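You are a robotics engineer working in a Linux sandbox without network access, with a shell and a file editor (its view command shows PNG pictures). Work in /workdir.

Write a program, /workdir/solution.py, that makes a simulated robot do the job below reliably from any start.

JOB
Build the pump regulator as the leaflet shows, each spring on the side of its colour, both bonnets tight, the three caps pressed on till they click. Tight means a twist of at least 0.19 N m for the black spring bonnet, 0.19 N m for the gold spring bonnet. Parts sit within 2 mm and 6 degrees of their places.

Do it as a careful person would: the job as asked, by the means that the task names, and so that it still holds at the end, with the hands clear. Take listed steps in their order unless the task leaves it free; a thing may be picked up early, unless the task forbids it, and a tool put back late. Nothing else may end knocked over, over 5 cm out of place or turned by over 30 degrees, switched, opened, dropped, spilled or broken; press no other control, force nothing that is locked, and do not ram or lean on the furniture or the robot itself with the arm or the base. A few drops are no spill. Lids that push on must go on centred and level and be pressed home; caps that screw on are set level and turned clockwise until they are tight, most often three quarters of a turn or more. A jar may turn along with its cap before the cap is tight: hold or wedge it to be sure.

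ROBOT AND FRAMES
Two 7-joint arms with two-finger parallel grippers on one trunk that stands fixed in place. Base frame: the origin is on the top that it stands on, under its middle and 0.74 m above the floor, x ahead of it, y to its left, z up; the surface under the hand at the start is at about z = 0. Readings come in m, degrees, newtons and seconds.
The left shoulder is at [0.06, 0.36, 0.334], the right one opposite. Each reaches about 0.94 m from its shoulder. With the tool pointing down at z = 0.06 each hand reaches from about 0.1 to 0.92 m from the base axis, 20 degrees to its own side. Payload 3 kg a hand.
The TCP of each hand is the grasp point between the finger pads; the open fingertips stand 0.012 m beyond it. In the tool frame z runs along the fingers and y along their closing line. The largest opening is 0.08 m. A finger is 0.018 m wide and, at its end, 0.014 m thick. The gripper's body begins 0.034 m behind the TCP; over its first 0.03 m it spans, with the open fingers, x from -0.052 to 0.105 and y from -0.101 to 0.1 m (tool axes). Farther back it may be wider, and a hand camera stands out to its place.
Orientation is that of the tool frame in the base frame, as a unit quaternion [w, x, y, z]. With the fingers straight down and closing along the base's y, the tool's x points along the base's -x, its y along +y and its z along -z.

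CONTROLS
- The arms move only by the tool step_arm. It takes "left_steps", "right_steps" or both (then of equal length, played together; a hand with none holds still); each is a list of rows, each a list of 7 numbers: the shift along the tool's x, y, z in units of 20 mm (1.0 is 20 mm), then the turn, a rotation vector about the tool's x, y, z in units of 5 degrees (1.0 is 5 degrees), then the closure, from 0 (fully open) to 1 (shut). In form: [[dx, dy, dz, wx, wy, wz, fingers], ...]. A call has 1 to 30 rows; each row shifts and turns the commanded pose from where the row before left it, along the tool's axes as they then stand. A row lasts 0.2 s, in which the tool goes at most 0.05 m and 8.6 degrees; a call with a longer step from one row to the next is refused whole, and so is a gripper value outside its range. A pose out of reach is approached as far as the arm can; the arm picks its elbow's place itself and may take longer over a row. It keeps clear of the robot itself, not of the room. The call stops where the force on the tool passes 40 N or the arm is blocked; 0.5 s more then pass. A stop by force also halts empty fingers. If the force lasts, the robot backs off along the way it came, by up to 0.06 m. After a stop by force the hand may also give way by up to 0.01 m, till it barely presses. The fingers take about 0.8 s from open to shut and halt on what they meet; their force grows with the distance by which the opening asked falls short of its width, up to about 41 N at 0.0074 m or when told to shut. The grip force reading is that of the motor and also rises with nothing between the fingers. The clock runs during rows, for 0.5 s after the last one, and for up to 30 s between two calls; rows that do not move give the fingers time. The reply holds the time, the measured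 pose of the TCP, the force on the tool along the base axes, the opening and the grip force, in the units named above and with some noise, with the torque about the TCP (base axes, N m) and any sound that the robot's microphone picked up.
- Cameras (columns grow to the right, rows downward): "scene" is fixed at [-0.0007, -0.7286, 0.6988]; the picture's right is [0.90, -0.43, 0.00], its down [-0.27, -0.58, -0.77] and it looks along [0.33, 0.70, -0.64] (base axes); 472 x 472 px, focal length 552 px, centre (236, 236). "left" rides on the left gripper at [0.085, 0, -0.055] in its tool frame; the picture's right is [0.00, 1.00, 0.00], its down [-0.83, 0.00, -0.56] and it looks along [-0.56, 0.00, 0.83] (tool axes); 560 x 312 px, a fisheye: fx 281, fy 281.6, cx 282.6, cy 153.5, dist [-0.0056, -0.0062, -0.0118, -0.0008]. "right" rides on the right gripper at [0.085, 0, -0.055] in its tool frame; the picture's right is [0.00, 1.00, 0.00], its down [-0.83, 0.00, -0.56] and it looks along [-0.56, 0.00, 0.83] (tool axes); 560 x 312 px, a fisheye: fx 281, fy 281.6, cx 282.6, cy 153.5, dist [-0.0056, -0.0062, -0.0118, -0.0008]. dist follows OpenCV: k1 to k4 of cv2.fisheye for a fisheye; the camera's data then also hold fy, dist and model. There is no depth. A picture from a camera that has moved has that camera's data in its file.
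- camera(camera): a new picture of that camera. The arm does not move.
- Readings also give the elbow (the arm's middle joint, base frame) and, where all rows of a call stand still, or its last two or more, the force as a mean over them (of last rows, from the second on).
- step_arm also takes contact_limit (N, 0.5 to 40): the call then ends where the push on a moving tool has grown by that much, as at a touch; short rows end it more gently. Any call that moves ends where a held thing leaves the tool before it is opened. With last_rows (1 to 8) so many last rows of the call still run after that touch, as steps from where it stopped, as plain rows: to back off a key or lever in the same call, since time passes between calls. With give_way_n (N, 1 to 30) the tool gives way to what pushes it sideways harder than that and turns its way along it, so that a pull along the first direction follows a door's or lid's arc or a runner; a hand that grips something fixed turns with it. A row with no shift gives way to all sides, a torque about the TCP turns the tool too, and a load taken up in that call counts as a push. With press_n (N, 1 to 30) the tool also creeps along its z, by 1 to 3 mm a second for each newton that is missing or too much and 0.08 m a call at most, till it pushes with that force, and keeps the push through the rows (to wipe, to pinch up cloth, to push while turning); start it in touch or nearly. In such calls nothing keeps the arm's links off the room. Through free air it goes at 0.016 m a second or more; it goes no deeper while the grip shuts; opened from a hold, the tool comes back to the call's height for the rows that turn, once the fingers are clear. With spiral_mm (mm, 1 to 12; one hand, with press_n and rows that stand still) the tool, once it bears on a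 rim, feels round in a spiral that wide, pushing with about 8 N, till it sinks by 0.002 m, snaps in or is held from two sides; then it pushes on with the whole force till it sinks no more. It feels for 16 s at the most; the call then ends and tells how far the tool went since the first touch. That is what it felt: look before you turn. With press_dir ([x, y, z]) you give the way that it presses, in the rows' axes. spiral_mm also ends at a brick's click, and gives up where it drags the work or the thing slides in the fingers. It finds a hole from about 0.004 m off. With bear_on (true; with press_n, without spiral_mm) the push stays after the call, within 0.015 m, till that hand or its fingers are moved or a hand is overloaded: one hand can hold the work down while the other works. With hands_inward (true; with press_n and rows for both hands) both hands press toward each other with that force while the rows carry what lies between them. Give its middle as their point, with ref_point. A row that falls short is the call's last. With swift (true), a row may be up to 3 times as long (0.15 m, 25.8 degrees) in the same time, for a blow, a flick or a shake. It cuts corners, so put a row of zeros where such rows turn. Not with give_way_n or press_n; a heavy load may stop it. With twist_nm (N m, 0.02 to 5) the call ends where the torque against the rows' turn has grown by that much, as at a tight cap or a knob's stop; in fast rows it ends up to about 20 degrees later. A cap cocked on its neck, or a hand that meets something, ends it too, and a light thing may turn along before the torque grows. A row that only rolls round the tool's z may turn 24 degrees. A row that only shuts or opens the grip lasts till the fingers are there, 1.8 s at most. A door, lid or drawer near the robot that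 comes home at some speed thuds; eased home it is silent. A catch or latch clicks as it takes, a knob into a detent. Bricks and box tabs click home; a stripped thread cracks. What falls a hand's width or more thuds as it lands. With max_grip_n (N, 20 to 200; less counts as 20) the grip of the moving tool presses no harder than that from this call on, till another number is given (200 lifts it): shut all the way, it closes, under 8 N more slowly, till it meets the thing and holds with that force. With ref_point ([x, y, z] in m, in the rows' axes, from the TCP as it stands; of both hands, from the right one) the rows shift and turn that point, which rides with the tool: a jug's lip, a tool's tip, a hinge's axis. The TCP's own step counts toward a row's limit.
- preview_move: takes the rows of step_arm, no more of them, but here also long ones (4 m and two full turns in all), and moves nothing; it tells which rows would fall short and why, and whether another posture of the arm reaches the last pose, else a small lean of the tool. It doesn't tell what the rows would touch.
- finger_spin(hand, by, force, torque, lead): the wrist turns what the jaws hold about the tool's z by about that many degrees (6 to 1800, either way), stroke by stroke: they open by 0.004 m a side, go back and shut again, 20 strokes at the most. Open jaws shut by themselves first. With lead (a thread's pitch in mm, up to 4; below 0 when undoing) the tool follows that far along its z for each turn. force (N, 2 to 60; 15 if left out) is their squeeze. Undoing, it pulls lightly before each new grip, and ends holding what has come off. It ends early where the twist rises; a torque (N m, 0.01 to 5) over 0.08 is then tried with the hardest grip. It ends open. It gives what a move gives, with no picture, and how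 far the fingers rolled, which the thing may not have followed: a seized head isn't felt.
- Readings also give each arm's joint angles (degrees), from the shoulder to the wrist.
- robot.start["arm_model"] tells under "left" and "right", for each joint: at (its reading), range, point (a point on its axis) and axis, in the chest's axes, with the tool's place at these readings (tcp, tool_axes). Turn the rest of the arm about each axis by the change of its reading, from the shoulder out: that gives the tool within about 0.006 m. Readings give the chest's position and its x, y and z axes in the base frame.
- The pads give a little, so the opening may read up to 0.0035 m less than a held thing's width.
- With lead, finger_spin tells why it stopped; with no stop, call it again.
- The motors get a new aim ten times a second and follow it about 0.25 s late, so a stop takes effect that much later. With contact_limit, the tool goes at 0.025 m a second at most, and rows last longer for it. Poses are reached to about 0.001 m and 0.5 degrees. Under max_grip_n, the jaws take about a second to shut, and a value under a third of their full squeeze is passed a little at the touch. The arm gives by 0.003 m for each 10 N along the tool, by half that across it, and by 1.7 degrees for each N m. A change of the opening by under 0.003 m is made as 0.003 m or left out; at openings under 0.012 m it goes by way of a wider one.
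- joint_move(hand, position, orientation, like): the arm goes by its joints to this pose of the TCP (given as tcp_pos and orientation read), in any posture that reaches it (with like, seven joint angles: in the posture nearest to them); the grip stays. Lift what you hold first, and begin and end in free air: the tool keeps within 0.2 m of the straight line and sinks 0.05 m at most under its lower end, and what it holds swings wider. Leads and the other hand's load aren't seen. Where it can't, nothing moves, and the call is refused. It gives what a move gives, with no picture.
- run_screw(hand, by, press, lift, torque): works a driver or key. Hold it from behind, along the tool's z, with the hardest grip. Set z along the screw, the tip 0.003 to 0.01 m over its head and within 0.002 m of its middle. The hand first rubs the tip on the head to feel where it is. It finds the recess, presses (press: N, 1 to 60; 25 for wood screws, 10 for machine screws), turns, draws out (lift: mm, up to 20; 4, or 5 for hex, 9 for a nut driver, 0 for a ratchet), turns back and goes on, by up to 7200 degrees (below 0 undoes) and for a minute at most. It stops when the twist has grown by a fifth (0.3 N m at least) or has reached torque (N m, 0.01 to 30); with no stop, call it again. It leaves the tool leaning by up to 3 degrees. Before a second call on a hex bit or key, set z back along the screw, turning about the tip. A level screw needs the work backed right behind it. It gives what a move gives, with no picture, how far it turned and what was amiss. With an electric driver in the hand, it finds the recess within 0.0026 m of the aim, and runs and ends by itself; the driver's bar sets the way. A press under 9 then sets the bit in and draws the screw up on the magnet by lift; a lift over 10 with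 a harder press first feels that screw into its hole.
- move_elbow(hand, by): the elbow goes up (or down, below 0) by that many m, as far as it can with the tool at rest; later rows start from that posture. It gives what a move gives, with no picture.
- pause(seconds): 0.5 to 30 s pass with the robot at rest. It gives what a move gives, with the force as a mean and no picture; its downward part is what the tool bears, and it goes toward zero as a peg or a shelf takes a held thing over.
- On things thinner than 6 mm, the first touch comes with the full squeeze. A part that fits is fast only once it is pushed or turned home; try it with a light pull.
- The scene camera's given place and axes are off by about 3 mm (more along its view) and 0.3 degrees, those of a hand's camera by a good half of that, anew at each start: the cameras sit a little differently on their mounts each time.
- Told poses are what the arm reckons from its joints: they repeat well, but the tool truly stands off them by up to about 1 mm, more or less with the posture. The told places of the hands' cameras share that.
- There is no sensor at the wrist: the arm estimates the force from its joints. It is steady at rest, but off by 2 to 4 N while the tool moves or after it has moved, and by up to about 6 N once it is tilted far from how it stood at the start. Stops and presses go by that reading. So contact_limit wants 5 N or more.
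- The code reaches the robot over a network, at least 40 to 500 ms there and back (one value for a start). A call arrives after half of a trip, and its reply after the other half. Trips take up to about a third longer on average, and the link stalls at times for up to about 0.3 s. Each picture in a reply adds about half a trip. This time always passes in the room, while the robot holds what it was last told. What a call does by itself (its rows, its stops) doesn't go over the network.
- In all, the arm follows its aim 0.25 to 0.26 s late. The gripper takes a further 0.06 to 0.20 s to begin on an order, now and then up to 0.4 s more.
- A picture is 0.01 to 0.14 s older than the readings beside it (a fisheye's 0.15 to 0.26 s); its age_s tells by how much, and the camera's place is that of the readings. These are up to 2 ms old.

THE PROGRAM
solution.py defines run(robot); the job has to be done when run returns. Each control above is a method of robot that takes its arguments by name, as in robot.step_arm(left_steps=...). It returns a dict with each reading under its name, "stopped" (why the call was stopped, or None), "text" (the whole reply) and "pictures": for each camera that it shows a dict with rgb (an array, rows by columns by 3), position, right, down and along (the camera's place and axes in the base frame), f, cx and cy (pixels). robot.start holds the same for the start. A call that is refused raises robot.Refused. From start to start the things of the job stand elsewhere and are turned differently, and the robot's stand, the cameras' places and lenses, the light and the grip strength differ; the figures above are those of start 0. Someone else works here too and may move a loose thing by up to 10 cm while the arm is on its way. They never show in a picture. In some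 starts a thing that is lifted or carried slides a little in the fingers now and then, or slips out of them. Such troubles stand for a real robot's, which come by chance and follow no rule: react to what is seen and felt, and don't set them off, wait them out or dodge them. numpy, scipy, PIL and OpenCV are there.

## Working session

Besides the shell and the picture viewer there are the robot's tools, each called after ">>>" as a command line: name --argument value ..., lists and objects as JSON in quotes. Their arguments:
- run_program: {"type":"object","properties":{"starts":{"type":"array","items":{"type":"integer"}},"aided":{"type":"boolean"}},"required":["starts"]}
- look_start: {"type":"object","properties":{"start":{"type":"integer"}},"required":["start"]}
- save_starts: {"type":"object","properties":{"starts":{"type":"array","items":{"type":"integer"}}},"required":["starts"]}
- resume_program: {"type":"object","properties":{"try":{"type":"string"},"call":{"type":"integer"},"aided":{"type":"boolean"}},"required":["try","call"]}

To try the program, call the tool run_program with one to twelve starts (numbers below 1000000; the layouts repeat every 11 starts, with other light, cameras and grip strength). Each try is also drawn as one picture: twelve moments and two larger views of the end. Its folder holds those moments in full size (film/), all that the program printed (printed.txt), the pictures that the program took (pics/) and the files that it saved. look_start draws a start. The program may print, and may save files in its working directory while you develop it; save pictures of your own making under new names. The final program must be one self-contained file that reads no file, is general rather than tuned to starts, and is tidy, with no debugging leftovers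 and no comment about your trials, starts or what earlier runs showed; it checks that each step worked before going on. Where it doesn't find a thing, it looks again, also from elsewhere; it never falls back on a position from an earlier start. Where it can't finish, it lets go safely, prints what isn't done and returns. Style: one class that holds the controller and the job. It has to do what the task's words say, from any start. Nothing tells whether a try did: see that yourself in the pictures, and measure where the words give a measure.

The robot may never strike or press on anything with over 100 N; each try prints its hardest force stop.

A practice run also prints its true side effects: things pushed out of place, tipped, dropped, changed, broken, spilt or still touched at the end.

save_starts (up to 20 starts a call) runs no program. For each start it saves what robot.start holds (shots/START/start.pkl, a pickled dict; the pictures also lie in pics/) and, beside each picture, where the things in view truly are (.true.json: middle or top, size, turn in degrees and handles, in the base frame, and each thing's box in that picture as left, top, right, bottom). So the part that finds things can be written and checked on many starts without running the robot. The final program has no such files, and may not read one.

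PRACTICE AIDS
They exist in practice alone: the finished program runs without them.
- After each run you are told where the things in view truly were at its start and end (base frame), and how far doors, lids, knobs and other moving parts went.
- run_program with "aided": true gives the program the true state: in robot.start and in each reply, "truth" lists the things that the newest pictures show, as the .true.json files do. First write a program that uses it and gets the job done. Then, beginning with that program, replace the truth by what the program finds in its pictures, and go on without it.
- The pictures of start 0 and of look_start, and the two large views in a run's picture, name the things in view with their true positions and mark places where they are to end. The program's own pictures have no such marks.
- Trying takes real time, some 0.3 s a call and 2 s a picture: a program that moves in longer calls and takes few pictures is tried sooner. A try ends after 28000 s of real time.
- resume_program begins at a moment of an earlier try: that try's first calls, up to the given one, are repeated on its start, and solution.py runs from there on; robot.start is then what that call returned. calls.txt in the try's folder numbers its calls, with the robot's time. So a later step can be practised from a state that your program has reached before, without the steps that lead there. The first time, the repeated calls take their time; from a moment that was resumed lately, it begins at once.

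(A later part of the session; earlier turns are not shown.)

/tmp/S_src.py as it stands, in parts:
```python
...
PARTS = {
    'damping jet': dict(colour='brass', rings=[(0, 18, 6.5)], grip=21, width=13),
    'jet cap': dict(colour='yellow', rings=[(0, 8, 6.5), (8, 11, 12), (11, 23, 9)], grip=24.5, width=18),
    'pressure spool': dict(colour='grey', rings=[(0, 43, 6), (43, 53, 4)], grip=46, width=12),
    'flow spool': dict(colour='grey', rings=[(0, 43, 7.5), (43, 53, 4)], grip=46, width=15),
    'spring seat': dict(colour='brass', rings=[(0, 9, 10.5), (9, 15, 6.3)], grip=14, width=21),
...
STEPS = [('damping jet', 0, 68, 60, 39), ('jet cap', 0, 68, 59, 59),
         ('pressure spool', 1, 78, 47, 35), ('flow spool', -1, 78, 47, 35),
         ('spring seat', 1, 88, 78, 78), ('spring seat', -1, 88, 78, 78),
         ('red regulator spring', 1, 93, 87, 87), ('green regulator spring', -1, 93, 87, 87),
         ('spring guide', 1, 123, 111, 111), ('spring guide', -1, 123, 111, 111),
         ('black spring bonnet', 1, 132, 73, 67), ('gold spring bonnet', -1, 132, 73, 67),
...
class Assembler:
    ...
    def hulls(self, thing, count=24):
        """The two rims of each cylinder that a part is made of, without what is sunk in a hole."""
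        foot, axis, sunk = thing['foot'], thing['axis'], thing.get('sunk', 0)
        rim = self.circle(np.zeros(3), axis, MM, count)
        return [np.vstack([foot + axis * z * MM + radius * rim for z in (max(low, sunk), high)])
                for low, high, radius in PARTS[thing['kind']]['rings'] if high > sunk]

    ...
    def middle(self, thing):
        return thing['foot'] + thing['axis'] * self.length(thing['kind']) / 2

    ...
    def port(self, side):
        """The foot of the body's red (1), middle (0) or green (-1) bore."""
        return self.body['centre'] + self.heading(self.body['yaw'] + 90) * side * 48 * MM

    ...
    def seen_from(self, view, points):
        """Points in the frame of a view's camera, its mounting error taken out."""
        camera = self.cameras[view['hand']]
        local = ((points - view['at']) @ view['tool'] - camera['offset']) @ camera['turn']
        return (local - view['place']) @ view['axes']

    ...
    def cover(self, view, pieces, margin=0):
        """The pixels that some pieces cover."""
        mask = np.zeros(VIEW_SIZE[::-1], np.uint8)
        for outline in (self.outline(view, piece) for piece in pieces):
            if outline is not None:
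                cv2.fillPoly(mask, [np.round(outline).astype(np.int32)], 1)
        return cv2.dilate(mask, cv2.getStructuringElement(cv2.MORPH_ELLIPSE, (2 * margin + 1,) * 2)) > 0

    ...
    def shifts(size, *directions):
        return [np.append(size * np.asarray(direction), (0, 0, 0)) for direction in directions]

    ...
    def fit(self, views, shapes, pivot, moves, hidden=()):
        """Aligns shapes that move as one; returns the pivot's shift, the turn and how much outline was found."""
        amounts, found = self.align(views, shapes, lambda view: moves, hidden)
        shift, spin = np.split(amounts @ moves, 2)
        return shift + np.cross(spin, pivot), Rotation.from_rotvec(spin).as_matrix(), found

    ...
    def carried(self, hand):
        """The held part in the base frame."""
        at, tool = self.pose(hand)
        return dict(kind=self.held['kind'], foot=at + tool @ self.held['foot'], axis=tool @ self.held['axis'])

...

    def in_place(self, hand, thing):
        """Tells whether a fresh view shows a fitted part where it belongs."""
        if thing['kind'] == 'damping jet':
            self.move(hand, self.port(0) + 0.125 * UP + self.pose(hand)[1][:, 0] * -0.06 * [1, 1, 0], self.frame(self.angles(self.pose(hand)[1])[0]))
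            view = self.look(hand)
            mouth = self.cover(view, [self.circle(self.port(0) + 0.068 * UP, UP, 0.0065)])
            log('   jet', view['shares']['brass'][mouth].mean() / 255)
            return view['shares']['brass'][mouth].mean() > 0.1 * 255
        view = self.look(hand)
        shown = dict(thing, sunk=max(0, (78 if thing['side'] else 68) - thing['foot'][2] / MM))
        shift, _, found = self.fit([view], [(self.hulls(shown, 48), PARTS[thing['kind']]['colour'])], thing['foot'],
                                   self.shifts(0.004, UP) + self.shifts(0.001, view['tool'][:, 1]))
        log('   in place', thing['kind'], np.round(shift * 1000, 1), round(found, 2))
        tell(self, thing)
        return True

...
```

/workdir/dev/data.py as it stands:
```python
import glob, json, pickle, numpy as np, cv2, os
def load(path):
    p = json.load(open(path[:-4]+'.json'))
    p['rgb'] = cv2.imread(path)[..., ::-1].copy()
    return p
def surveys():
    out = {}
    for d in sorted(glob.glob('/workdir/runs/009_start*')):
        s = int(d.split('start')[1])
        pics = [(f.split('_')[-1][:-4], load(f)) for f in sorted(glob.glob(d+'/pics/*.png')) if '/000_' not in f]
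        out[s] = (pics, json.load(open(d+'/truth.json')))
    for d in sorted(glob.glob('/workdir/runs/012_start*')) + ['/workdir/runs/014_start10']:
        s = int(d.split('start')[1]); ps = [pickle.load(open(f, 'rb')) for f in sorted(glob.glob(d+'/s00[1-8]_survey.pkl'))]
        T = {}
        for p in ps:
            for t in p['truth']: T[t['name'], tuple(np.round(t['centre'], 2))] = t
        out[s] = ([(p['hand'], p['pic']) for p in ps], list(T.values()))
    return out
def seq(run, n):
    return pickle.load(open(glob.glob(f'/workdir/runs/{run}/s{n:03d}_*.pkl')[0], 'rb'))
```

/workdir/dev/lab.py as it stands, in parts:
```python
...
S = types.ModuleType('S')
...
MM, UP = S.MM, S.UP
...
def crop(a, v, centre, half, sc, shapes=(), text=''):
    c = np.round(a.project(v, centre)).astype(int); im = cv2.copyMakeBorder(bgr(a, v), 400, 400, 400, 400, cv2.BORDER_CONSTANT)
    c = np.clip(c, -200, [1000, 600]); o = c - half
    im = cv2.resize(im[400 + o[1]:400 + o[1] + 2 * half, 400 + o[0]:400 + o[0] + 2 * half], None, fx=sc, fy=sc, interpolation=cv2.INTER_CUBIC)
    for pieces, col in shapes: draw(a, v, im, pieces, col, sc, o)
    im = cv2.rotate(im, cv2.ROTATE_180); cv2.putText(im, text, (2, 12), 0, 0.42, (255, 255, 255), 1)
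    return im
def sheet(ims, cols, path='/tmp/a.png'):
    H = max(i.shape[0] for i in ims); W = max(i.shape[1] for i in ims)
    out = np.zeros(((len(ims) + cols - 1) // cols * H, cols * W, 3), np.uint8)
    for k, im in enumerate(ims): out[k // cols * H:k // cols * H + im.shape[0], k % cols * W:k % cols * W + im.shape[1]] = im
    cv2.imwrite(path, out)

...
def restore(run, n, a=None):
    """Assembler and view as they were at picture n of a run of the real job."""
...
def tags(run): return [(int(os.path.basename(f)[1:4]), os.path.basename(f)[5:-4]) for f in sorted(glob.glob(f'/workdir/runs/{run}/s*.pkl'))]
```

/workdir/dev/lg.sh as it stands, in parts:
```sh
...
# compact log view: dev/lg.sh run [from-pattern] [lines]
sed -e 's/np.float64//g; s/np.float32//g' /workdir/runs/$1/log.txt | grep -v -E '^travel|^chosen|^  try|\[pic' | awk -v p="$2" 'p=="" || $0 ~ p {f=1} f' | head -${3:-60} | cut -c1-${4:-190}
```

```bash
cd /workdir; sed -e 's/np.float64//g' runs/020_start38/log.txt | awk '/===== \(.black/{f=1} f' | grep -v -E '^travel|^chosen|^  try|\[pic|truth' | cut -c1-230 | head -110
```

```text
===== ('black spring bonnet', 1, 132, 73, 67) 890.4
   confirm black spring bonnet fit 1.0 seen 1.0 edges 0.72 [-0.4 -0.1  0. ]
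   confirm black spring bonnet fit 1.0 seen 1.0 edges 0.71 [ 0. -0.  0.]
   shut [ 0.4368 -0.3937  0.0168] F [-1.6  1.6  0.6] T [0.13, -0.03, -0.15] w 0.035 31.0 None t 910.6
   sits black spring bonnet plain 0.76 [ 0.3 -0.3 -2. ] free 0.76 [ 0.3 -0.3 -2.1] -0.8 w 0.035 0.035
   elbow [-39.6, 21.9, 22.9, 135.1, 26.6, 65.8, -155.5] 931.6 [0.0006 0.0006 0.0006]
   sits black spring bonnet plain 0.55 [0.  0.  0.6] free 0.56 [0.1 0.  0.5] -1.8 w 0.035 0.035
   set down 0.5 [ 0.4408 -0.3755  0.0574] F [-1.9 -1.9  0.4] T [0.56, -0.04, 0.19] w 0.035 31.0 stopped in row 8 (right hand): the force on the tool changed by as much as was asked; the commanded pose now lies on the row's line, a
   elbow [-28.7, -2.9, 27.3, 159.9, 4.1, 22.6, -165.5] 947.9 [ 0.0004 -0.0001 -0.0001]
   confirm black spring bonnet fit 0.99 seen 0.99 edges 0.75 [ 1.2 -2.6  0. ]
   confirm black spring bonnet fit 0.99 seen 0.99 edges 0.7 [0. 0. 0.]
   shut [ 0.4409 -0.3768  0.0645] F [-2.  -1.1  1.4] T [0.39, 0.05, 0.47] w 0.035 30.7 None t 962.6
   take in [ 0.2  0.  64.5] [-0.2  0.2  0.3] edges 0.64
   sits black spring bonnet plain 0.62 [-0.2 -0.6  0.4] free 0.7 [-0.2 -0.5 -0.6] -2.3 w 0.035 0.035
   elbow [-12.7, 6.7, 72.2, 133.2, -9.1, 45.2, 65.9] 977.5 [ 0.0009  0.0006 -0.0007]
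   sits black spring bonnet plain 0.46 [-0.  -0.5  4.8] free 0.51 [-0.  -0.6 -0.4] -2.3 w 0.035 0.035
   body seen [ 0.06 -0.2   0.  ] 0.73
   peck (0, 0) sunk 53.8 of 62.0 [0.3195 0.078  0.1381] F [-0.8  0.9 -2. ] T [0.15, -0.18, 0.09] w 0.035 30.6 stopped in row 30 (right hand): the force on the tool changed by as much as was asked; the commanded pose now lies on th
   spin 720.0 [0.3201 0.0779 0.1353] F [-2.1 -1.6  0.2] T [0.45, -0.31, 0.34] w 0.054 0.1 None t 1038.9
   spin 673.0 [0.3193 0.0778 0.1321] F [ 0.  -1.1  0.9] T [0.23, -0.01, 0.08] w 0.054 0.0 the twist at the wrist rose to the torque asked for t 1098.9
   twist [0.3196 0.0779 0.1323] F [ 0.5 -1.3  0.7] T [0.56, 0.09, 0.36] w 0.035 31.1 None t 1104.7
   in place black spring bonnet [ 0.3 -0.2 -1.1] 0.55
===== ('gold spring bonnet', -1, 132, 73, 67) 1109.2
   confirm gold spring bonnet fit 0.98 seen 0.96 edges 0.7 [-0.  -0.7  0. ]
   confirm gold spring bonnet fit 0.99 seen 0.97 edges 0.69 [-0.1  0.1  0. ]
   shut [0.3688 0.223  0.0241] F [-1.  -2.1  0.3] T [0.15, -0.18, 0.13] w 0.0384 30.8 None t 1124.9
   sits gold spring bonnet plain 0.82 [ 0.8 -0.3 -2.2] free 0.82 [ 0.8 -0.3 -2.4] -0.3 w 0.0384 0.0384
   elbow [17.3, 63.5, 49.7, 91.8, 15.2, 49.4, -110.9] 1139.9 [ 0.0002  0.0001 -0.0003]
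   sits gold spring bonnet plain 0.82 [0.  0.1 1.2] free 0.82 [0.  0.1 1.2] -0.0 w 0.0384 0.0384
   set down -0.2 [0.3203 0.2722 0.057 ] F [-1.6 -0.9 -2.9] T [0.43, -0.38, 0.31] w 0.0384 30.8 stopped in row 9 (right hand): the force on the tool changed by as much as was asked; the commanded pose now lies on the row's line, as
swing right [-11.5, -29.5, -0.2, 143.7, -0.2, 65.8, -11.5] None 1161.9
   elbow [52.8, 39.2, 18.2, 95.0, -15.2, 48.4, 77.1] 1172.0 [-0.0029 -0.0001  0.0017]
   confirm gold spring bonnet fit 0.91 seen 0.77 edges 0.8 [ 2.2 -0.7  0. ]
   confirm gold spring bonnet fit 0.93 seen 0.8 edges 0.68 [-0.1 -0.3  0. ]
   shut [0.3169 0.2745 0.0637] F [-2.4 -0.1  1.8] T [0.11, -0.08, 0.2] w 0.0391 31.2 None t 1187.5
   take in [ 0.  -0.  63.7] [-0.3 -0.1  0.4] edges 0.69
   sits gold spring bonnet plain 0.66 [ 0.  -0.8  0.2] free 0.75 [ 0.  -0.8 -0.5] -1.6 w 0.0391 0.0391
   sits gold spring bonnet plain 0.7 [-0.  -0.4 -0.2] free 0.8 [-0.  -0.4 -0.8] -1.6 w 0.0391 0.0391
   body seen [-0.08  0.    0.  ] 0.79
   peck (0, 0) sunk 59.0 of 62.0 [ 0.3197 -0.018   0.1369] F [ 0.   0.4 -1.9] T [0.3, -0.16, 0.15] w 0.0391 31.0 stopped in row 4 (right hand): the force on the tool changed by as much as was asked; the commanded pose now lies on 
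   spin 720.0 [ 0.3192 -0.0182  0.1336] F [-0.4 -0.3  0.2] T [0.24, -0.12, 0.19] w 0.06 0.0 None t 1263.4
   spin 676.0 [ 0.3198 -0.0183  0.1299] F [0.6 0.  0.6] T [0.18, 0.05, 0.34] w 0.0593 0.0 the twist at the wrist rose to the torque asked for t 1323.5
   twist [ 0.3198 -0.0184  0.1299] F [-1.1 -1.7  1.5] T [0.31, -0.23, 0.31] w 0.0384 31.0 stopped in row 3 (right hand): the torque grew by the amount asked; the commanded pose is now the measured one t 1328.0
   twist [ 0.3198 -0.0183  0.1299] F [-0.9 -1.1  1.7] T [0.33, -0.17, 0.07] w 0.0384 30.9 stopped in row 2 (right hand): the torque grew by the amount asked; the commanded pose is now the measured one t 1329.3
   twist [ 0.3198 -0.0183  0.13  ] F [-2.1 -1.5  2. ] T [0.42, -0.31, 0.16] w 0.0384 31.0 stopped in row 3 (right hand): the torque grew by the amount asked; the commanded pose is now the measured one t 1330.7
   twist [ 0.3198 -0.0183  0.1301] F [-0.8 -1.   1. ] T [0.26, -0.13, 0.0] w 0.0388 31.2 stopped in row 3 (right hand): the torque grew by the amount asked; the commanded pose is now the measured one t 1332.1
   spin 2.0 [ 0.3197 -0.0184  0.1303] F [-1.4  0.5  0.7] T [0.33, -0.41, -0.02] w 0.0589 0.0 the twist at the wrist rose to the torque asked for t 1344.2
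   twist [ 0.3197 -0.0184  0.1303] F [-0.6 -0.6  1.5] T [0.16, -0.26, 0.14] w 0.0388 30.6 stopped in row 3 (right hand): the torque grew by the amount asked; the commanded pose is now the measured one t 1349.0
   twist [ 0.3197 -0.0184  0.1304] F [-0.1  0.6  0.8] T [0.17, 0.02, -0.11] w 0.0391 30.8 stopped in row 2 (right hand): the torque grew by the amount asked; the commanded pose is now the measured one t 1350.2
   twist [ 0.3195 -0.0184  0.1304] F [-0.4 -0.1  0.9] T [0.34, -0.17, -0.03] w 0.0391 31.0 stopped in row 3 (right hand): the torque grew by the amount asked; the commanded pose is now the measured one t 1351.7
   twist [ 0.3195 -0.0184  0.1305] F [-1.3  0.4  0.1] T [0.21, -0.22, -0.16] w 0.0391 30.6 stopped in row 3 (right hand): the torque grew by the amount asked; the commanded pose is now the measured one t 1353.0
   spin 1.0 [ 0.3194 -0.0185  0.1307] F [-1.3 -0.4 -0.2] T [0.08, -0.29, 0.35] w 0.06 0.0 the twist at the wrist rose to the torque asked for t 1365.0
   twist [ 0.3194 -0.0185  0.1307] F [-2.4 -1.   0.1] T [0.27, -0.38, 0.46] w 0.0391 31.0 None t 1370.8
   twist [ 0.3193 -0.0186  0.1309] F [-0.5 -0.9  1.1] T [0.23, -0.21, 0.67] w 0.0388 30.8 None t 1373.2
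   in place gold spring bonnet [ 0.1 -0.1 -1. ] 0.55
===== ('red tamper cap', 1, 151, 139, 139) 1377.6
   confirm red tamper cap fit 0.99 seen 0.99 edges 0.9 [-0.1 -0.4  0. ]
   confirm red tamper cap fit 0.99 seen 0.99 edges 0.88 [0.  0.1 0. ]
   shut [0.3775 0.3579 0.0168] F [-2.9 -0.6  0.8] T [0.42, -0.37, 0.09] w 0.0201 31.3 None t 1397.5
   take in [ 0.7  0.  16.8] [ 0.6 -0.  -1. ] edges 0.86
   sits red tamper cap plain 0.87 [ 0.3 -0.3  0.7] free 0.87 [ 0.3 -0.3  0.8] 0.6 w 0.0201 0.0201
   sits red tamper cap plain 0.86 [-0.  -0.6  0.9] free 0.87 [-0.  -0.6  1.2] 2.3 w 0.0201 0.0201
   body seen [ 0.04 -0.13  0.  ] 0.81
   peck (0, 0) sunk 2.2 of 15.0 [0.3207 0.0776 0.165 ] F [-0.7 -1.   1.2] T [0.42, -0.18, 0.25] w 0.0201 30.8 stopped in row 5 (right hand): the force on the tool changed by as much as was asked; the commanded pose now lies on the
   peck (0, 0) sunk 1.9 of 15.0 [0.3208 0.0776 0.1653] F [-1.9 -0.5  1.8] T [0.22, -0.24, 0.12] w 0.0201 31.1 stopped in row 6 (right hand): the force on the tool changed by as much as was asked; the commanded pose now lies on the
   peck (1.2, 0) sunk 4.8 of 15.0 [0.32   0.0776 0.1624] F [-1.5 -1.5  1.8] T [0.32, -0.21, 0.31] w 0.0201 31.4 stopped in row 7 (right hand): the force on the tool changed by as much as was asked; the commanded pose now lies on t
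   peck (-1.2, 0) sunk 0.2 of 15.0 [0.3222 0.0774 0.167 ] F [-2.2 -1.1  1.7] T [0.28, -0.28, 0.11] w 0.0201 31.1 stopped in row 4 (right hand): the force on the tool changed by as much as was asked; the commanded pose now lies on 
   peck (0, 1.2) sunk 1.7 of 15.0 [0.3208 0.0782 0.1655] F [-2.1 -0.5  0.7] T [0.13, -0.39, 0.13] w 0.0201 31.0 stopped in row 5 (right hand): the force on the tool changed by as much as was asked; the commanded pose now lies on t
   peck (0, -1.2) sunk 1.0 of 15.0 [0.3213 0.077  0.1662] F [-1.7 -0.4  0.3] T [0.21, -0.27, 0.3] w 0.0201 30.9 stopped in row 5 (right hand): the force on the tool changed by as much as was asked; the commanded pose now lies on t
   peck (2.4, 0) sunk 0.6 of 15.0 [0.319  0.0777 0.1666] F [ 0.8 -0.8  2.2] T [0.27, -0.24, 0.27] w 0.0201 31.2 stopped in row 5 (right hand): the force on the tool changed by as much as was asked; the commanded pose now lies on t
   peck (-2.4, 0) sunk -0.3 of 15.0 [0.3234 0.0772 0.1675] F [-1.1 -0.7  3.4] T [0.33, -0.12, 0.13] w 0.0201 31.7 stopped in row 4 (right hand): the force on the tool changed by as much as was asked; the commanded pose now lies on
   sits red tamper cap plain 0.84 [ 0.3 -0.6 -1.7] free 0.84 [ 0.3 -0.6 -1.4] 2.2 w 0.0201 0.0201
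   set down 3.4 [0.366  0.2008 0.0196] F [-2.4 -0.7  2.4] T [0.2, -0.31, 0.23] w 0.0201 30.9 stopped in row 7 (right hand): the force on the tool changed by as much as was asked; the commanded pose now lies on the row's line, as f
UPSET the part did not go in
   confirm red tamper cap fit 0.99 seen 0.99 edges 0.9 [ 1.3 -0.1  0. ]
   confirm red tamper cap fit 0.99 seen 0.99 edges 0.85 [0.3 0.1 0. ]
   shut [0.3668 0.2004 0.0165] F [-1.  -1.8  1.7] T [0.35, -0.14, 0.11] w 0.0201 31.3 None t 1481.1
   take in [ 0.4 -0.  16.5] [ 0.6 -0.1 -1.1] edges 0.85
   sits red tamper cap plain 0.87 [ 0.2 -0.5  0.7] free 0.87 [ 0.2 -0.5  0.8] 0.7 w 0.0201 0.0201
   sits red tamper cap plain 0.86 [-0.  -0.3  0.5] free 0.87 [-0.  -0.3  0.9] 3.5 w 0.0201 0.0201
   body seen [ 0.15 -0.02  0.  ] 0.83
   peck (0, 0) sunk 9.7 of 15.0 [0.3207 0.0775 0.1571] F [-3.   0.6  2.8] T [0.12, -0.34, 0.05] w 0.0201 30.9 stopped in row 9 (right hand): the force on the tool changed by as much as was asked; the commanded pose now lies on the
   press 16 [0.321  0.0782 0.1567] F [-3.7 -0.5 15.2] T [0.09, -0.3, 0.04] w 0.0201 30.7 None t 1500.1
   heard snap
   press 23 [0.3206 0.0781 0.1555] F [-8.  -4.8 24.4] T [0.03, -0.28, 0.01] w 0.0201 30.8 None t 1502.6
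   in place red tamper cap [ 0.  -0.   1.2] 0.86
===== ('green tamper cap', -1, 151, 139, 139) 1507.5
   elbow [153.9, -27.5, -137.4, 166.0, -45.1, -19.8, -33.8] 1516.3 [0.0003 0.0002 0.0005]
   confirm green tamper cap fit 0.99 seen 0.97 edges 0.89 [-0.4  0.7  0. ]
   confirm green tamper cap fit 0.99 seen 0.98 edges 0.85 [-0.   0.4  0. ]
   shut [ 0.3193 -0.0958  0.0195] F [-2.6  1.1 -0.2] T [0.19, -0.24, 0.18] w 0.0236 30.7 None t 1528.5
   sits green tamper cap plain 0.83 [ 0.1 -0.   0.6] free 0.84 [ 0.1 -0.   0.5] -1.5 w 0.0236 0.0236
   elbow [153.6, -22.3, -131.0, 151.8, 15.8, 34.5, -141.5] 1540.8 [ 0.0001 -0.0003 -0.0005]
   sits green tamper cap plain 0.79 [-0.2 -0.3  1.1] free 0.81 [-0.2 -0.3  0.9] -1.8 w 0.0236 0.0236
   set down -0.1 [ 0.3438 -0.1516  0.0194] F [-1.1 -1.1 -0.1] T [0.35, -0.11, 0.23] w 0.0236 30.9 stopped in row 9 (right hand): the force on the tool changed by as much as was asked; the commanded pose now lies on the row's line,
swing right [-11.2, -29.3, -0.5, 143.6, -0.2, 65.9, -11.4] None 1558.3
   confirm green tamper cap fit 0.98 seen 0.98 edges 0.88 [ 0.8 -1.1  0. ]
   confirm green tamper cap fit 0.98 seen 0.98 edges 0.85 [-0.2 -0.2  0. ]
   shut [ 0.3413 -0.151   0.0168] F [-1.  -0.8  1. ] T [0.16, -0.13, 0.1] w 0.0239 31.1 None t 1583.7
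   take in [-0.2  0.  16.8] [ 0.8  0.1 -1.4] edges 0.85
   sits green tamper cap plain 0.87 [ 0.5 -0.4  1. ] free 0.87 [ 0.5 -0.4  1. ] 0.3 w 0.0239 0.0239
   elbow [10.0, -9.3, 43.8, 149.4, 10.8, 37.9, 45.1] 1600.5 [ 0.0001  0.0007 -0.0006]
   sits green tamper cap plain 0.84 [-0.  -0.5  0.6] free 0.84 [-0.  -0.5  0.8] 1.7 w 0.0239 0.0239
   body seen [ 0.19 -0.23  0.  ] 0.81
   peck (0, 0) sunk 1.7 of 15.0 [ 0.3207 -0.0185  0.1653] F [-3.3  0.1 -0.6] T [0.33, -0.42, 0.07] w 0.0239 30.9 stopped in row 5 (right hand): the force on the tool changed by as much as was asked; the commanded pose now lies on 
   peck (0, 0) sunk 9.7 of 15.0 [ 0.3201 -0.0184  0.1573] F [-0.9 -1.1  2.3] T [0.3, -0.2, 0.3] w 0.0239 30.7 stopped in row 9 (right hand): the force on the tool changed by as much as was asked; the commanded pose now lies on the
   press 16 [ 0.3206 -0.0179  0.1569] F [-2.7 -1.8 14.5] T [0.2, -0.16, 0.26] w 0.0239 30.7 None t 1615.3
   heard snap
   press 23 [ 0.3206 -0.0179  0.1553] F [-6.9 -7.8 22.9] T [0.16, -0.08, 0.23] w 0.0239 31.2 None t 1617.8
   in place green tamper cap [ 0.  -0.1  0.9] 0.86
```

```bash
cd /workdir; for r in 019_start36 019_start37 020_start38 020_start39 020_start40 020_start41; do echo "#### $r"; grep -E 'truth (damping jet|.* regulator spring)' runs/$r/log.txt | awk '{print $2,$3,$4,$5, $(NF-3), $(NF-2)}' | uniq -c; done; python3 - <<'E'
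import json,glob
for s in range(11):
    T={}
    for f in glob.glob(f'/workdir/shots/{s}/pics/*.true.json'):
        for t in json.load(open(f))['things']: T[t['name'],tuple(t['centre'])]=t
    print(s,[(k[0],t['tilt']) for k,t in T.items() if t.get('tilt',0)>3 and 'leaf' not in k[0]])
E
```

```text
#### 019_start36
      1 red regulator spring upright tilt 0
      1 green regulator spring upright tilt 0
      1 damping jet upright [0.1551 tilt 0
      1 damping jet upright [0.1546 tilt 0
      1 damping jet upright [0.1543 tilt 0
      1 damping jet upright [0.3196 tilt 0
#### 019_start37
      1 red regulator spring upright tilt 0
      1 green regulator spring upright tilt 0
      3 damping jet upright [ tilt 0
      1 damping jet upright [0.3222 tilt 0
      1 red regulator spring upright tilt 0
      1 green regulator spring upright tilt 0
      1 damping jet upright [0.3201 tilt 0
      1 red regulator spring upright tilt 0
      1 green regulator spring upright tilt 0
      1 damping jet upright [0.3201 tilt 0
      1 red regulator spring upright tilt 0
      1 green regulator spring upright tilt 0
      1 damping jet upright [0.3201 tilt 0
      1 red regulator spring upright tilt 0
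      1 green regulator spring upright tilt 0
      1 damping jet upright [0.3201 tilt 0
      1 red regulator spring upright tilt 0
      1 green regulator spring upright tilt 0
      1 damping jet upright [0.3201 tilt 0
      1 red regulator spring upright tilt 0
      1 green regulator spring upright tilt 0
      1 damping jet upright [0.3201 tilt 0
#### 020_start38
      1 red regulator spring upright tilt 0
      1 green regulator spring upright tilt 0
      1 damping jet upright [0.0671 tilt 0
      1 damping jet upright [0.0683 tilt 0
      1 damping jet upright [0.068 tilt 0
      1 damping jet upright [0.0691 tilt 0
      1 damping jet upright [0.3191 tilt 0
      1 red regulator spring upright tilt 0
      1 green regulator spring upright tilt 0
      1 damping jet upright [0.3198 tilt 0
      5 red regulator spring upright tilt 0
      5 green regulator spring upright tilt 0
#### 020_start39
      1 red regulator spring upright tilt 0
      1 green regulator spring upright tilt 0
      1 damping jet upright [0.2422 tilt 0
      1 damping jet upright [0.2414 tilt 0
      1 damping jet upright [0.2415 tilt 0
      1 damping jet upright [0.2406 tilt 0
      1 damping jet upright [0.19 tilt 0
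      1 damping jet upright [0.1901 tilt 0
      1 damping jet upright [0.1899 tilt 0
      1 damping jet upright [0.1898 tilt 0
      1 damping jet upright [0.3211 tilt 0
      5 red regulator spring upright tilt 0
      5 green regulator spring upright tilt 0
      1 damping jet upright [0.3207 tilt 0
      1 red regulator spring upright tilt 0
      1 green regulator spring upright tilt 0
      1 damping jet upright [0.3207 tilt 0
      1 red regulator spring upright tilt 0
      1 green regulator spring upright tilt 0
      1 damping jet upright [0.3207 tilt 0
      1 red regulator spring upright tilt 0
      1 green regulator spring upright tilt 0
      1 damping jet upright [0.3207 tilt 0
      1 red regulator spring upright tilt 0
      1 green regulator spring upright tilt 0
      1 damping jet upright [0.3207 tilt 0
      1 red regulator spring upright tilt 0
      1 green regulator spring upright tilt 0
      1 damping jet upright [0.3207 tilt 0
      1 red regulator spring upright tilt 0
      1 green regulator spring upright tilt 0
      1 damping jet upright [0.3207 tilt 0
      1 red regulator spring upright tilt 0
      1 green regulator spring upright tilt 0
      1 damping jet upright [0.3207 tilt 0
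      1 red regulator spring upright tilt 0
      1 green regulator spring upright tilt 0
#### 020_start40
      1 red regulator spring upright tilt 0
      1 green regulator spring upright tilt 0
      1 damping jet upright [0.3144 tilt 0
      1 damping jet upright [0.3151 tilt 0
      1 damping jet upright [0.3152 tilt 0
      1 damping jet upright [0.3153 tilt 0
      4 damping jet upright [ tilt 0
      1 damping jet upright [0.3187 tilt 0
#### 020_start41
      1 red regulator spring upright tilt 0
      1 green regulator spring upright tilt 0
      1 damping jet upright [0.2075 tilt 0
      1 damping jet upright [0.2087 tilt 0
      1 damping jet upright [0.2088 tilt 0
      1 damping jet upright [0.2074 tilt 0
      1 damping jet upright [0.32 tilt 0
      1 red regulator spring upright tilt 0
      1 green regulator spring upright tilt 0
      1 damping jet upright [0.3197 tilt 0
      3 red regulator spring upright tilt 0
      1 red regulator spring upright tilt 1
      1 red regulator spring upright tilt 0
      5 green regulator spring upright tilt 0
0 [('black spring bonnet', 89), ('gold spring bonnet', 89)]
1 [('black spring bonnet', 89), ('gold spring bonnet', 89)]
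2 [('black spring bonnet', 89), ('gold spring bonnet', 89)]
3 [('black spring bonnet', 89), ('gold spring bonnet', 89)]
4 [('black spring bonnet', 89), ('gold spring bonnet', 89)]
5 [('black spring bonnet', 89), ('gold spring bonnet', 89)]
6 [('black spring bonnet', 89), ('gold spring bonnet', 89)]
7 [('black spring bonnet', 89), ('gold spring bonnet', 89)]
8 [('black spring bonnet', 89), ('gold spring bonnet', 89)]
9 [('black spring bonnet', 89), ('gold spring bonnet', 89)]
10 [('black spring bonnet', 89), ('gold spring bonnet', 89)]
```

```bash
cd /workdir; cat > dev/t_shown.py <<'E'
from lab import *
import collections
def shown(a, thing, v, others):
    away = lambda t: np.linalg.norm(a.seen_from(v, a.middle(t)))
    hidden = [p for t in others if away(t) < away(thing) for p in a.hulls(t)]
    mask = a.cover(v, a.hulls(thing)) & v['clear'] & ~a.cover(v, hidden, 2)
    col = S.PARTS[thing['kind']]['colour']
    share = v['shares'][col][mask].mean() / 255 if mask.sum() > 20 else -1
    shift, _, found = a.fit([v], [(a.hulls(thing, 48), col)], thing['foot'], a.shifts(0.002, UP) + a.shifts(0.001, v['tool'][:, 1]), hidden)
    return int(mask.sum()), round(share, 2), round(found, 2)
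def placed(a, st):
    kind, side, rim, low, rest = st
    return dict(kind=kind, foot=a.port(side) + rest * MM * UP, axis=UP, side=side, sunk=max(0, (78 if side and 'bonnet' not in kind else 68) - rest))
res = collections.defaultdict(list)
ims = []
for run in ('020_start38', '020_start39', '020_start41'):
    a = None
    for n, tag in tags(run):
        if tag not in ('present', 'in_place'): continue
        a, v = restore(run, n, a)
        fitted = [t for t in a.things if t.get('fitted')]
        k = len(fitted)
        side = S.STEPS[k - (tag == 'in_place')][1]
        others = [placed(a, st) for st in S.STEPS[:k]]
        held = [a.carried(v['hand'])] if a.held else []
        mine = [t for t in others if t['side'] == side]
        for t in mine[::-1][:2]:
            if t['kind'] == 'damping jet': continue
            res[tag, 'pos', t['kind'], len(mine) - 1 - [m is t for m in mine].index(True)].append(shown(a, t, v, [o for o in others if o is not t] + held))
        if tag == 'in_place':
            nxt = [st for st in S.STEPS[k:] if st[1] == side][:2]
            for j, st in enumerate(nxt): res[tag, 'neg', st[0], j].append(shown(a, placed(a, st), v, []))
        if run.endswith('39') and k > 1 and side == 1: ims.append(crop(a, v, a.port(side) + 0.1 * UP, 80, 2, (), f'{tag} {k}'))
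for k in sorted(res, key=lambda k: (k[2], k[1], k[0], k[3])): print(k, ' '.join('%d/%.2f/%.2f' % r for r in res[k]))
sheet(ims, 5)
E
cd dev && python3 t_shown.py
```

```text
('in_place', 'neg', 'black spring bonnet', 0) 9335/0.50/0.13 9690/0.49/0.17 9604/0.57/0.17
('in_place', 'neg', 'black spring bonnet', 1) 12949/0.44/0.13 13250/0.43/0.19 12988/0.46/0.18
('in_place', 'pos', 'black spring bonnet', 0) 7383/0.96/0.61 7485/0.98/0.55 7171/0.97/0.58
('in_place', 'pos', 'black spring bonnet', 1) 4537/0.99/0.70 4549/0.98/0.65 4527/0.99/0.69
('present', 'pos', 'black spring bonnet', 0) 4829/0.99/0.74 4888/0.99/0.72 4829/0.98/0.71 4600/0.98/0.69 4775/0.98/0.73
('in_place', 'pos', 'flow spool', 0) 521/1.00/0.40 506/1.00/0.44 526/1.00/0.41
('in_place', 'pos', 'flow spool', 1) 0/-1.00/0.00 0/-1.00/0.00 0/-1.00/0.00
('present', 'pos', 'flow spool', 0) 491/1.00/0.50 520/1.00/0.51 495/1.00/0.45
('present', 'pos', 'flow spool', 1) 0/-1.00/0.00 0/-1.00/0.00 0/-1.00/0.00
('in_place', 'neg', 'gold spring bonnet', 0) 11042/0.02/0.06 11253/0.10/0.08 11140/0.02/0.04
('in_place', 'neg', 'gold spring bonnet', 1) 14663/0.02/0.05 14555/0.09/0.10 14243/0.04/0.06
('in_place', 'pos', 'gold spring bonnet', 0) 9313/0.78/0.68 9167/0.79/0.72 9015/0.80/0.71
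('in_place', 'pos', 'gold spring bonnet', 1) 5194/0.91/0.84 5010/0.91/0.84 5091/0.92/0.86
('present', 'pos', 'gold spring bonnet', 0) 6023/0.77/0.75 5622/0.77/0.76 6073/0.79/0.76
('in_place', 'neg', 'green regulator spring', 0) 5754/0.00/0.04 5907/0.00/0.04 5661/0.00/0.05
('in_place', 'neg', 'green regulator spring', 1) 5621/0.00/0.02 5582/0.00/0.03 5899/0.00/0.03
('in_place', 'pos', 'green regulator spring', 0) 3813/0.94/0.88 3754/0.93/0.90 3718/0.91/0.89
('in_place', 'pos', 'green regulator spring', 1) 1228/0.84/0.89 1248/0.91/0.91 1252/0.84/0.89
('present', 'pos', 'green regulator spring', 0) 2701/0.93/0.90 2698/0.93/0.90 2671/0.91/0.89
('present', 'pos', 'green regulator spring', 1) 576/0.85/0.90 574/0.88/0.92 573/0.80/0.90
('in_place', 'neg', 'green tamper cap', 0) 5300/0.00/0.03 5294/0.00/0.03 5251/0.00/0.02
('in_place', 'neg', 'green tamper cap', 1) 4756/0.00/0.03 4988/0.00/0.05 4907/0.03/0.07
('in_place', 'pos', 'green tamper cap', 0) 4104/0.90/0.86 3910/0.92/0.88 3957/0.92/0.89
('in_place', 'neg', 'jet cap', 0) 4006/0.00/0.03 3813/0.00/0.02 3972/0.00/0.02
('in_place', 'pos', 'jet cap', 0) 2825/0.93/0.90 2618/0.95/0.91 2793/0.96/0.91
('in_place', 'pos', 'pressure spool', 0) 548/1.00/0.47 528/1.00/0.44 550/1.00/0.55
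('in_place', 'pos', 'pressure spool', 1) 0/-1.00/0.00 0/-1.00/0.00 0/-1.00/0.00
('present', 'pos', 'pressure spool', 0) 503/1.00/0.44 516/1.00/0.51 490/1.00/0.53
('present', 'pos', 'pressure spool', 1) 0/-1.00/0.00 0/-1.00/0.00 0/-1.00/0.00
('in_place', 'neg', 'red regulator spring', 0) 5789/0.00/0.06 5979/0.00/0.09 5624/0.00/0.07
('in_place', 'neg', 'red regulator spring', 1) 6125/0.00/0.03 5983/0.00/0.04 6021/0.00/0.03
('in_place', 'pos', 'red regulator spring', 0) 3803/0.93/0.89 3903/0.97/0.91 3796/0.95/0.91
('in_place', 'pos', 'red regulator spring', 1) 1200/0.90/0.90 1231/0.92/0.91 1230/0.90/0.90
('present', 'pos', 'red regulator spring', 0) 2762/0.93/0.91 2773/0.96/0.92 2610/0.95/0.91
('present', 'pos', 'red regulator spring', 1) 559/0.89/0.90 572/0.91/0.92 565/0.89/0.91
('in_place', 'neg', 'red tamper cap', 0) 4042/0.00/0.03 4116/0.00/0.03 3910/0.00/0.03
('in_place', 'neg', 'red tamper cap', 1) 3745/0.00/0.08 3902/0.00/0.04 3822/0.00/0.02
('in_place', 'pos', 'red tamper cap', 0) 3220/0.96/0.86 3193/0.97/0.88 3252/0.96/0.87
('in_place', 'neg', 'spring guide', 0) 3075/0.19/0.19 3101/0.16/0.18 3159/0.19/0.22 3030/0.16/0.17 3053/0.23/0.20 3029/0.22/0.21
('in_place', 'neg', 'spring guide', 1) 4735/0.64/0.15 4694/0.68/0.13 4877/0.69/0.17 4799/0.57/0.23 4551/0.62/0.15 4586/0.51/0.18
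('in_place', 'pos', 'spring guide', 0) 2265/0.82/0.61 2254/0.79/0.60 2336/0.80/0.65 2325/0.83/0.67 2324/0.82/0.63 2297/0.82/0.58
('in_place', 'pos', 'spring guide', 1) 2433/1.00/0.20 2477/0.18/0.11 2464/1.00/0.21 2469/0.20/0.12 2376/1.00/0.19 2422/0.20/0.15
('present', 'pos', 'spring guide', 0) 756/0.79/0.60 493/0.70/0.57 865/0.81/0.60 611/0.79/0.57 698/0.75/0.61 601/0.76/0.56
('present', 'pos', 'spring guide', 1) 1684/1.00/0.33 1730/1.00/0.31 1728/0.27/0.19 1678/1.00/0.31 1612/1.00/0.29 1624/0.31/0.19 1692/1.00/0.31 1711/0.26/0.19
('in_place', 'neg', 'spring seat', 0) 2272/0.00/0.08 2134/0.00/0.22 2246/0.00/0.09 2128/0.05/0.16 2238/0.00/0.11 2239/0.00/0.21
('in_place', 'pos', 'spring seat', 0) 2208/0.82/0.79 2195/0.82/0.80 2226/0.84/0.82 2219/0.87/0.71 2138/0.85/0.82 2161/0.85/0.79
('in_place', 'pos', 'spring seat', 1) 332/0.45/0.89 334/0.42/0.89 340/0.54/0.90 339/0.60/0.88 331/0.53/0.90 320/0.45/0.89
('present', 'pos', 'spring seat', 0) 1629/0.78/0.84 1660/0.77/0.84 1710/0.80/0.82 1644/0.81/0.83 1664/0.79/0.84 1662/0.81/0.87
('present', 'pos', 'spring seat', 1) 215/0.33/0.90 220/0.29/0.89 204/0.36/0.89 217/0.54/0.87 197/0.34/0.90 216/0.37/0.90
```

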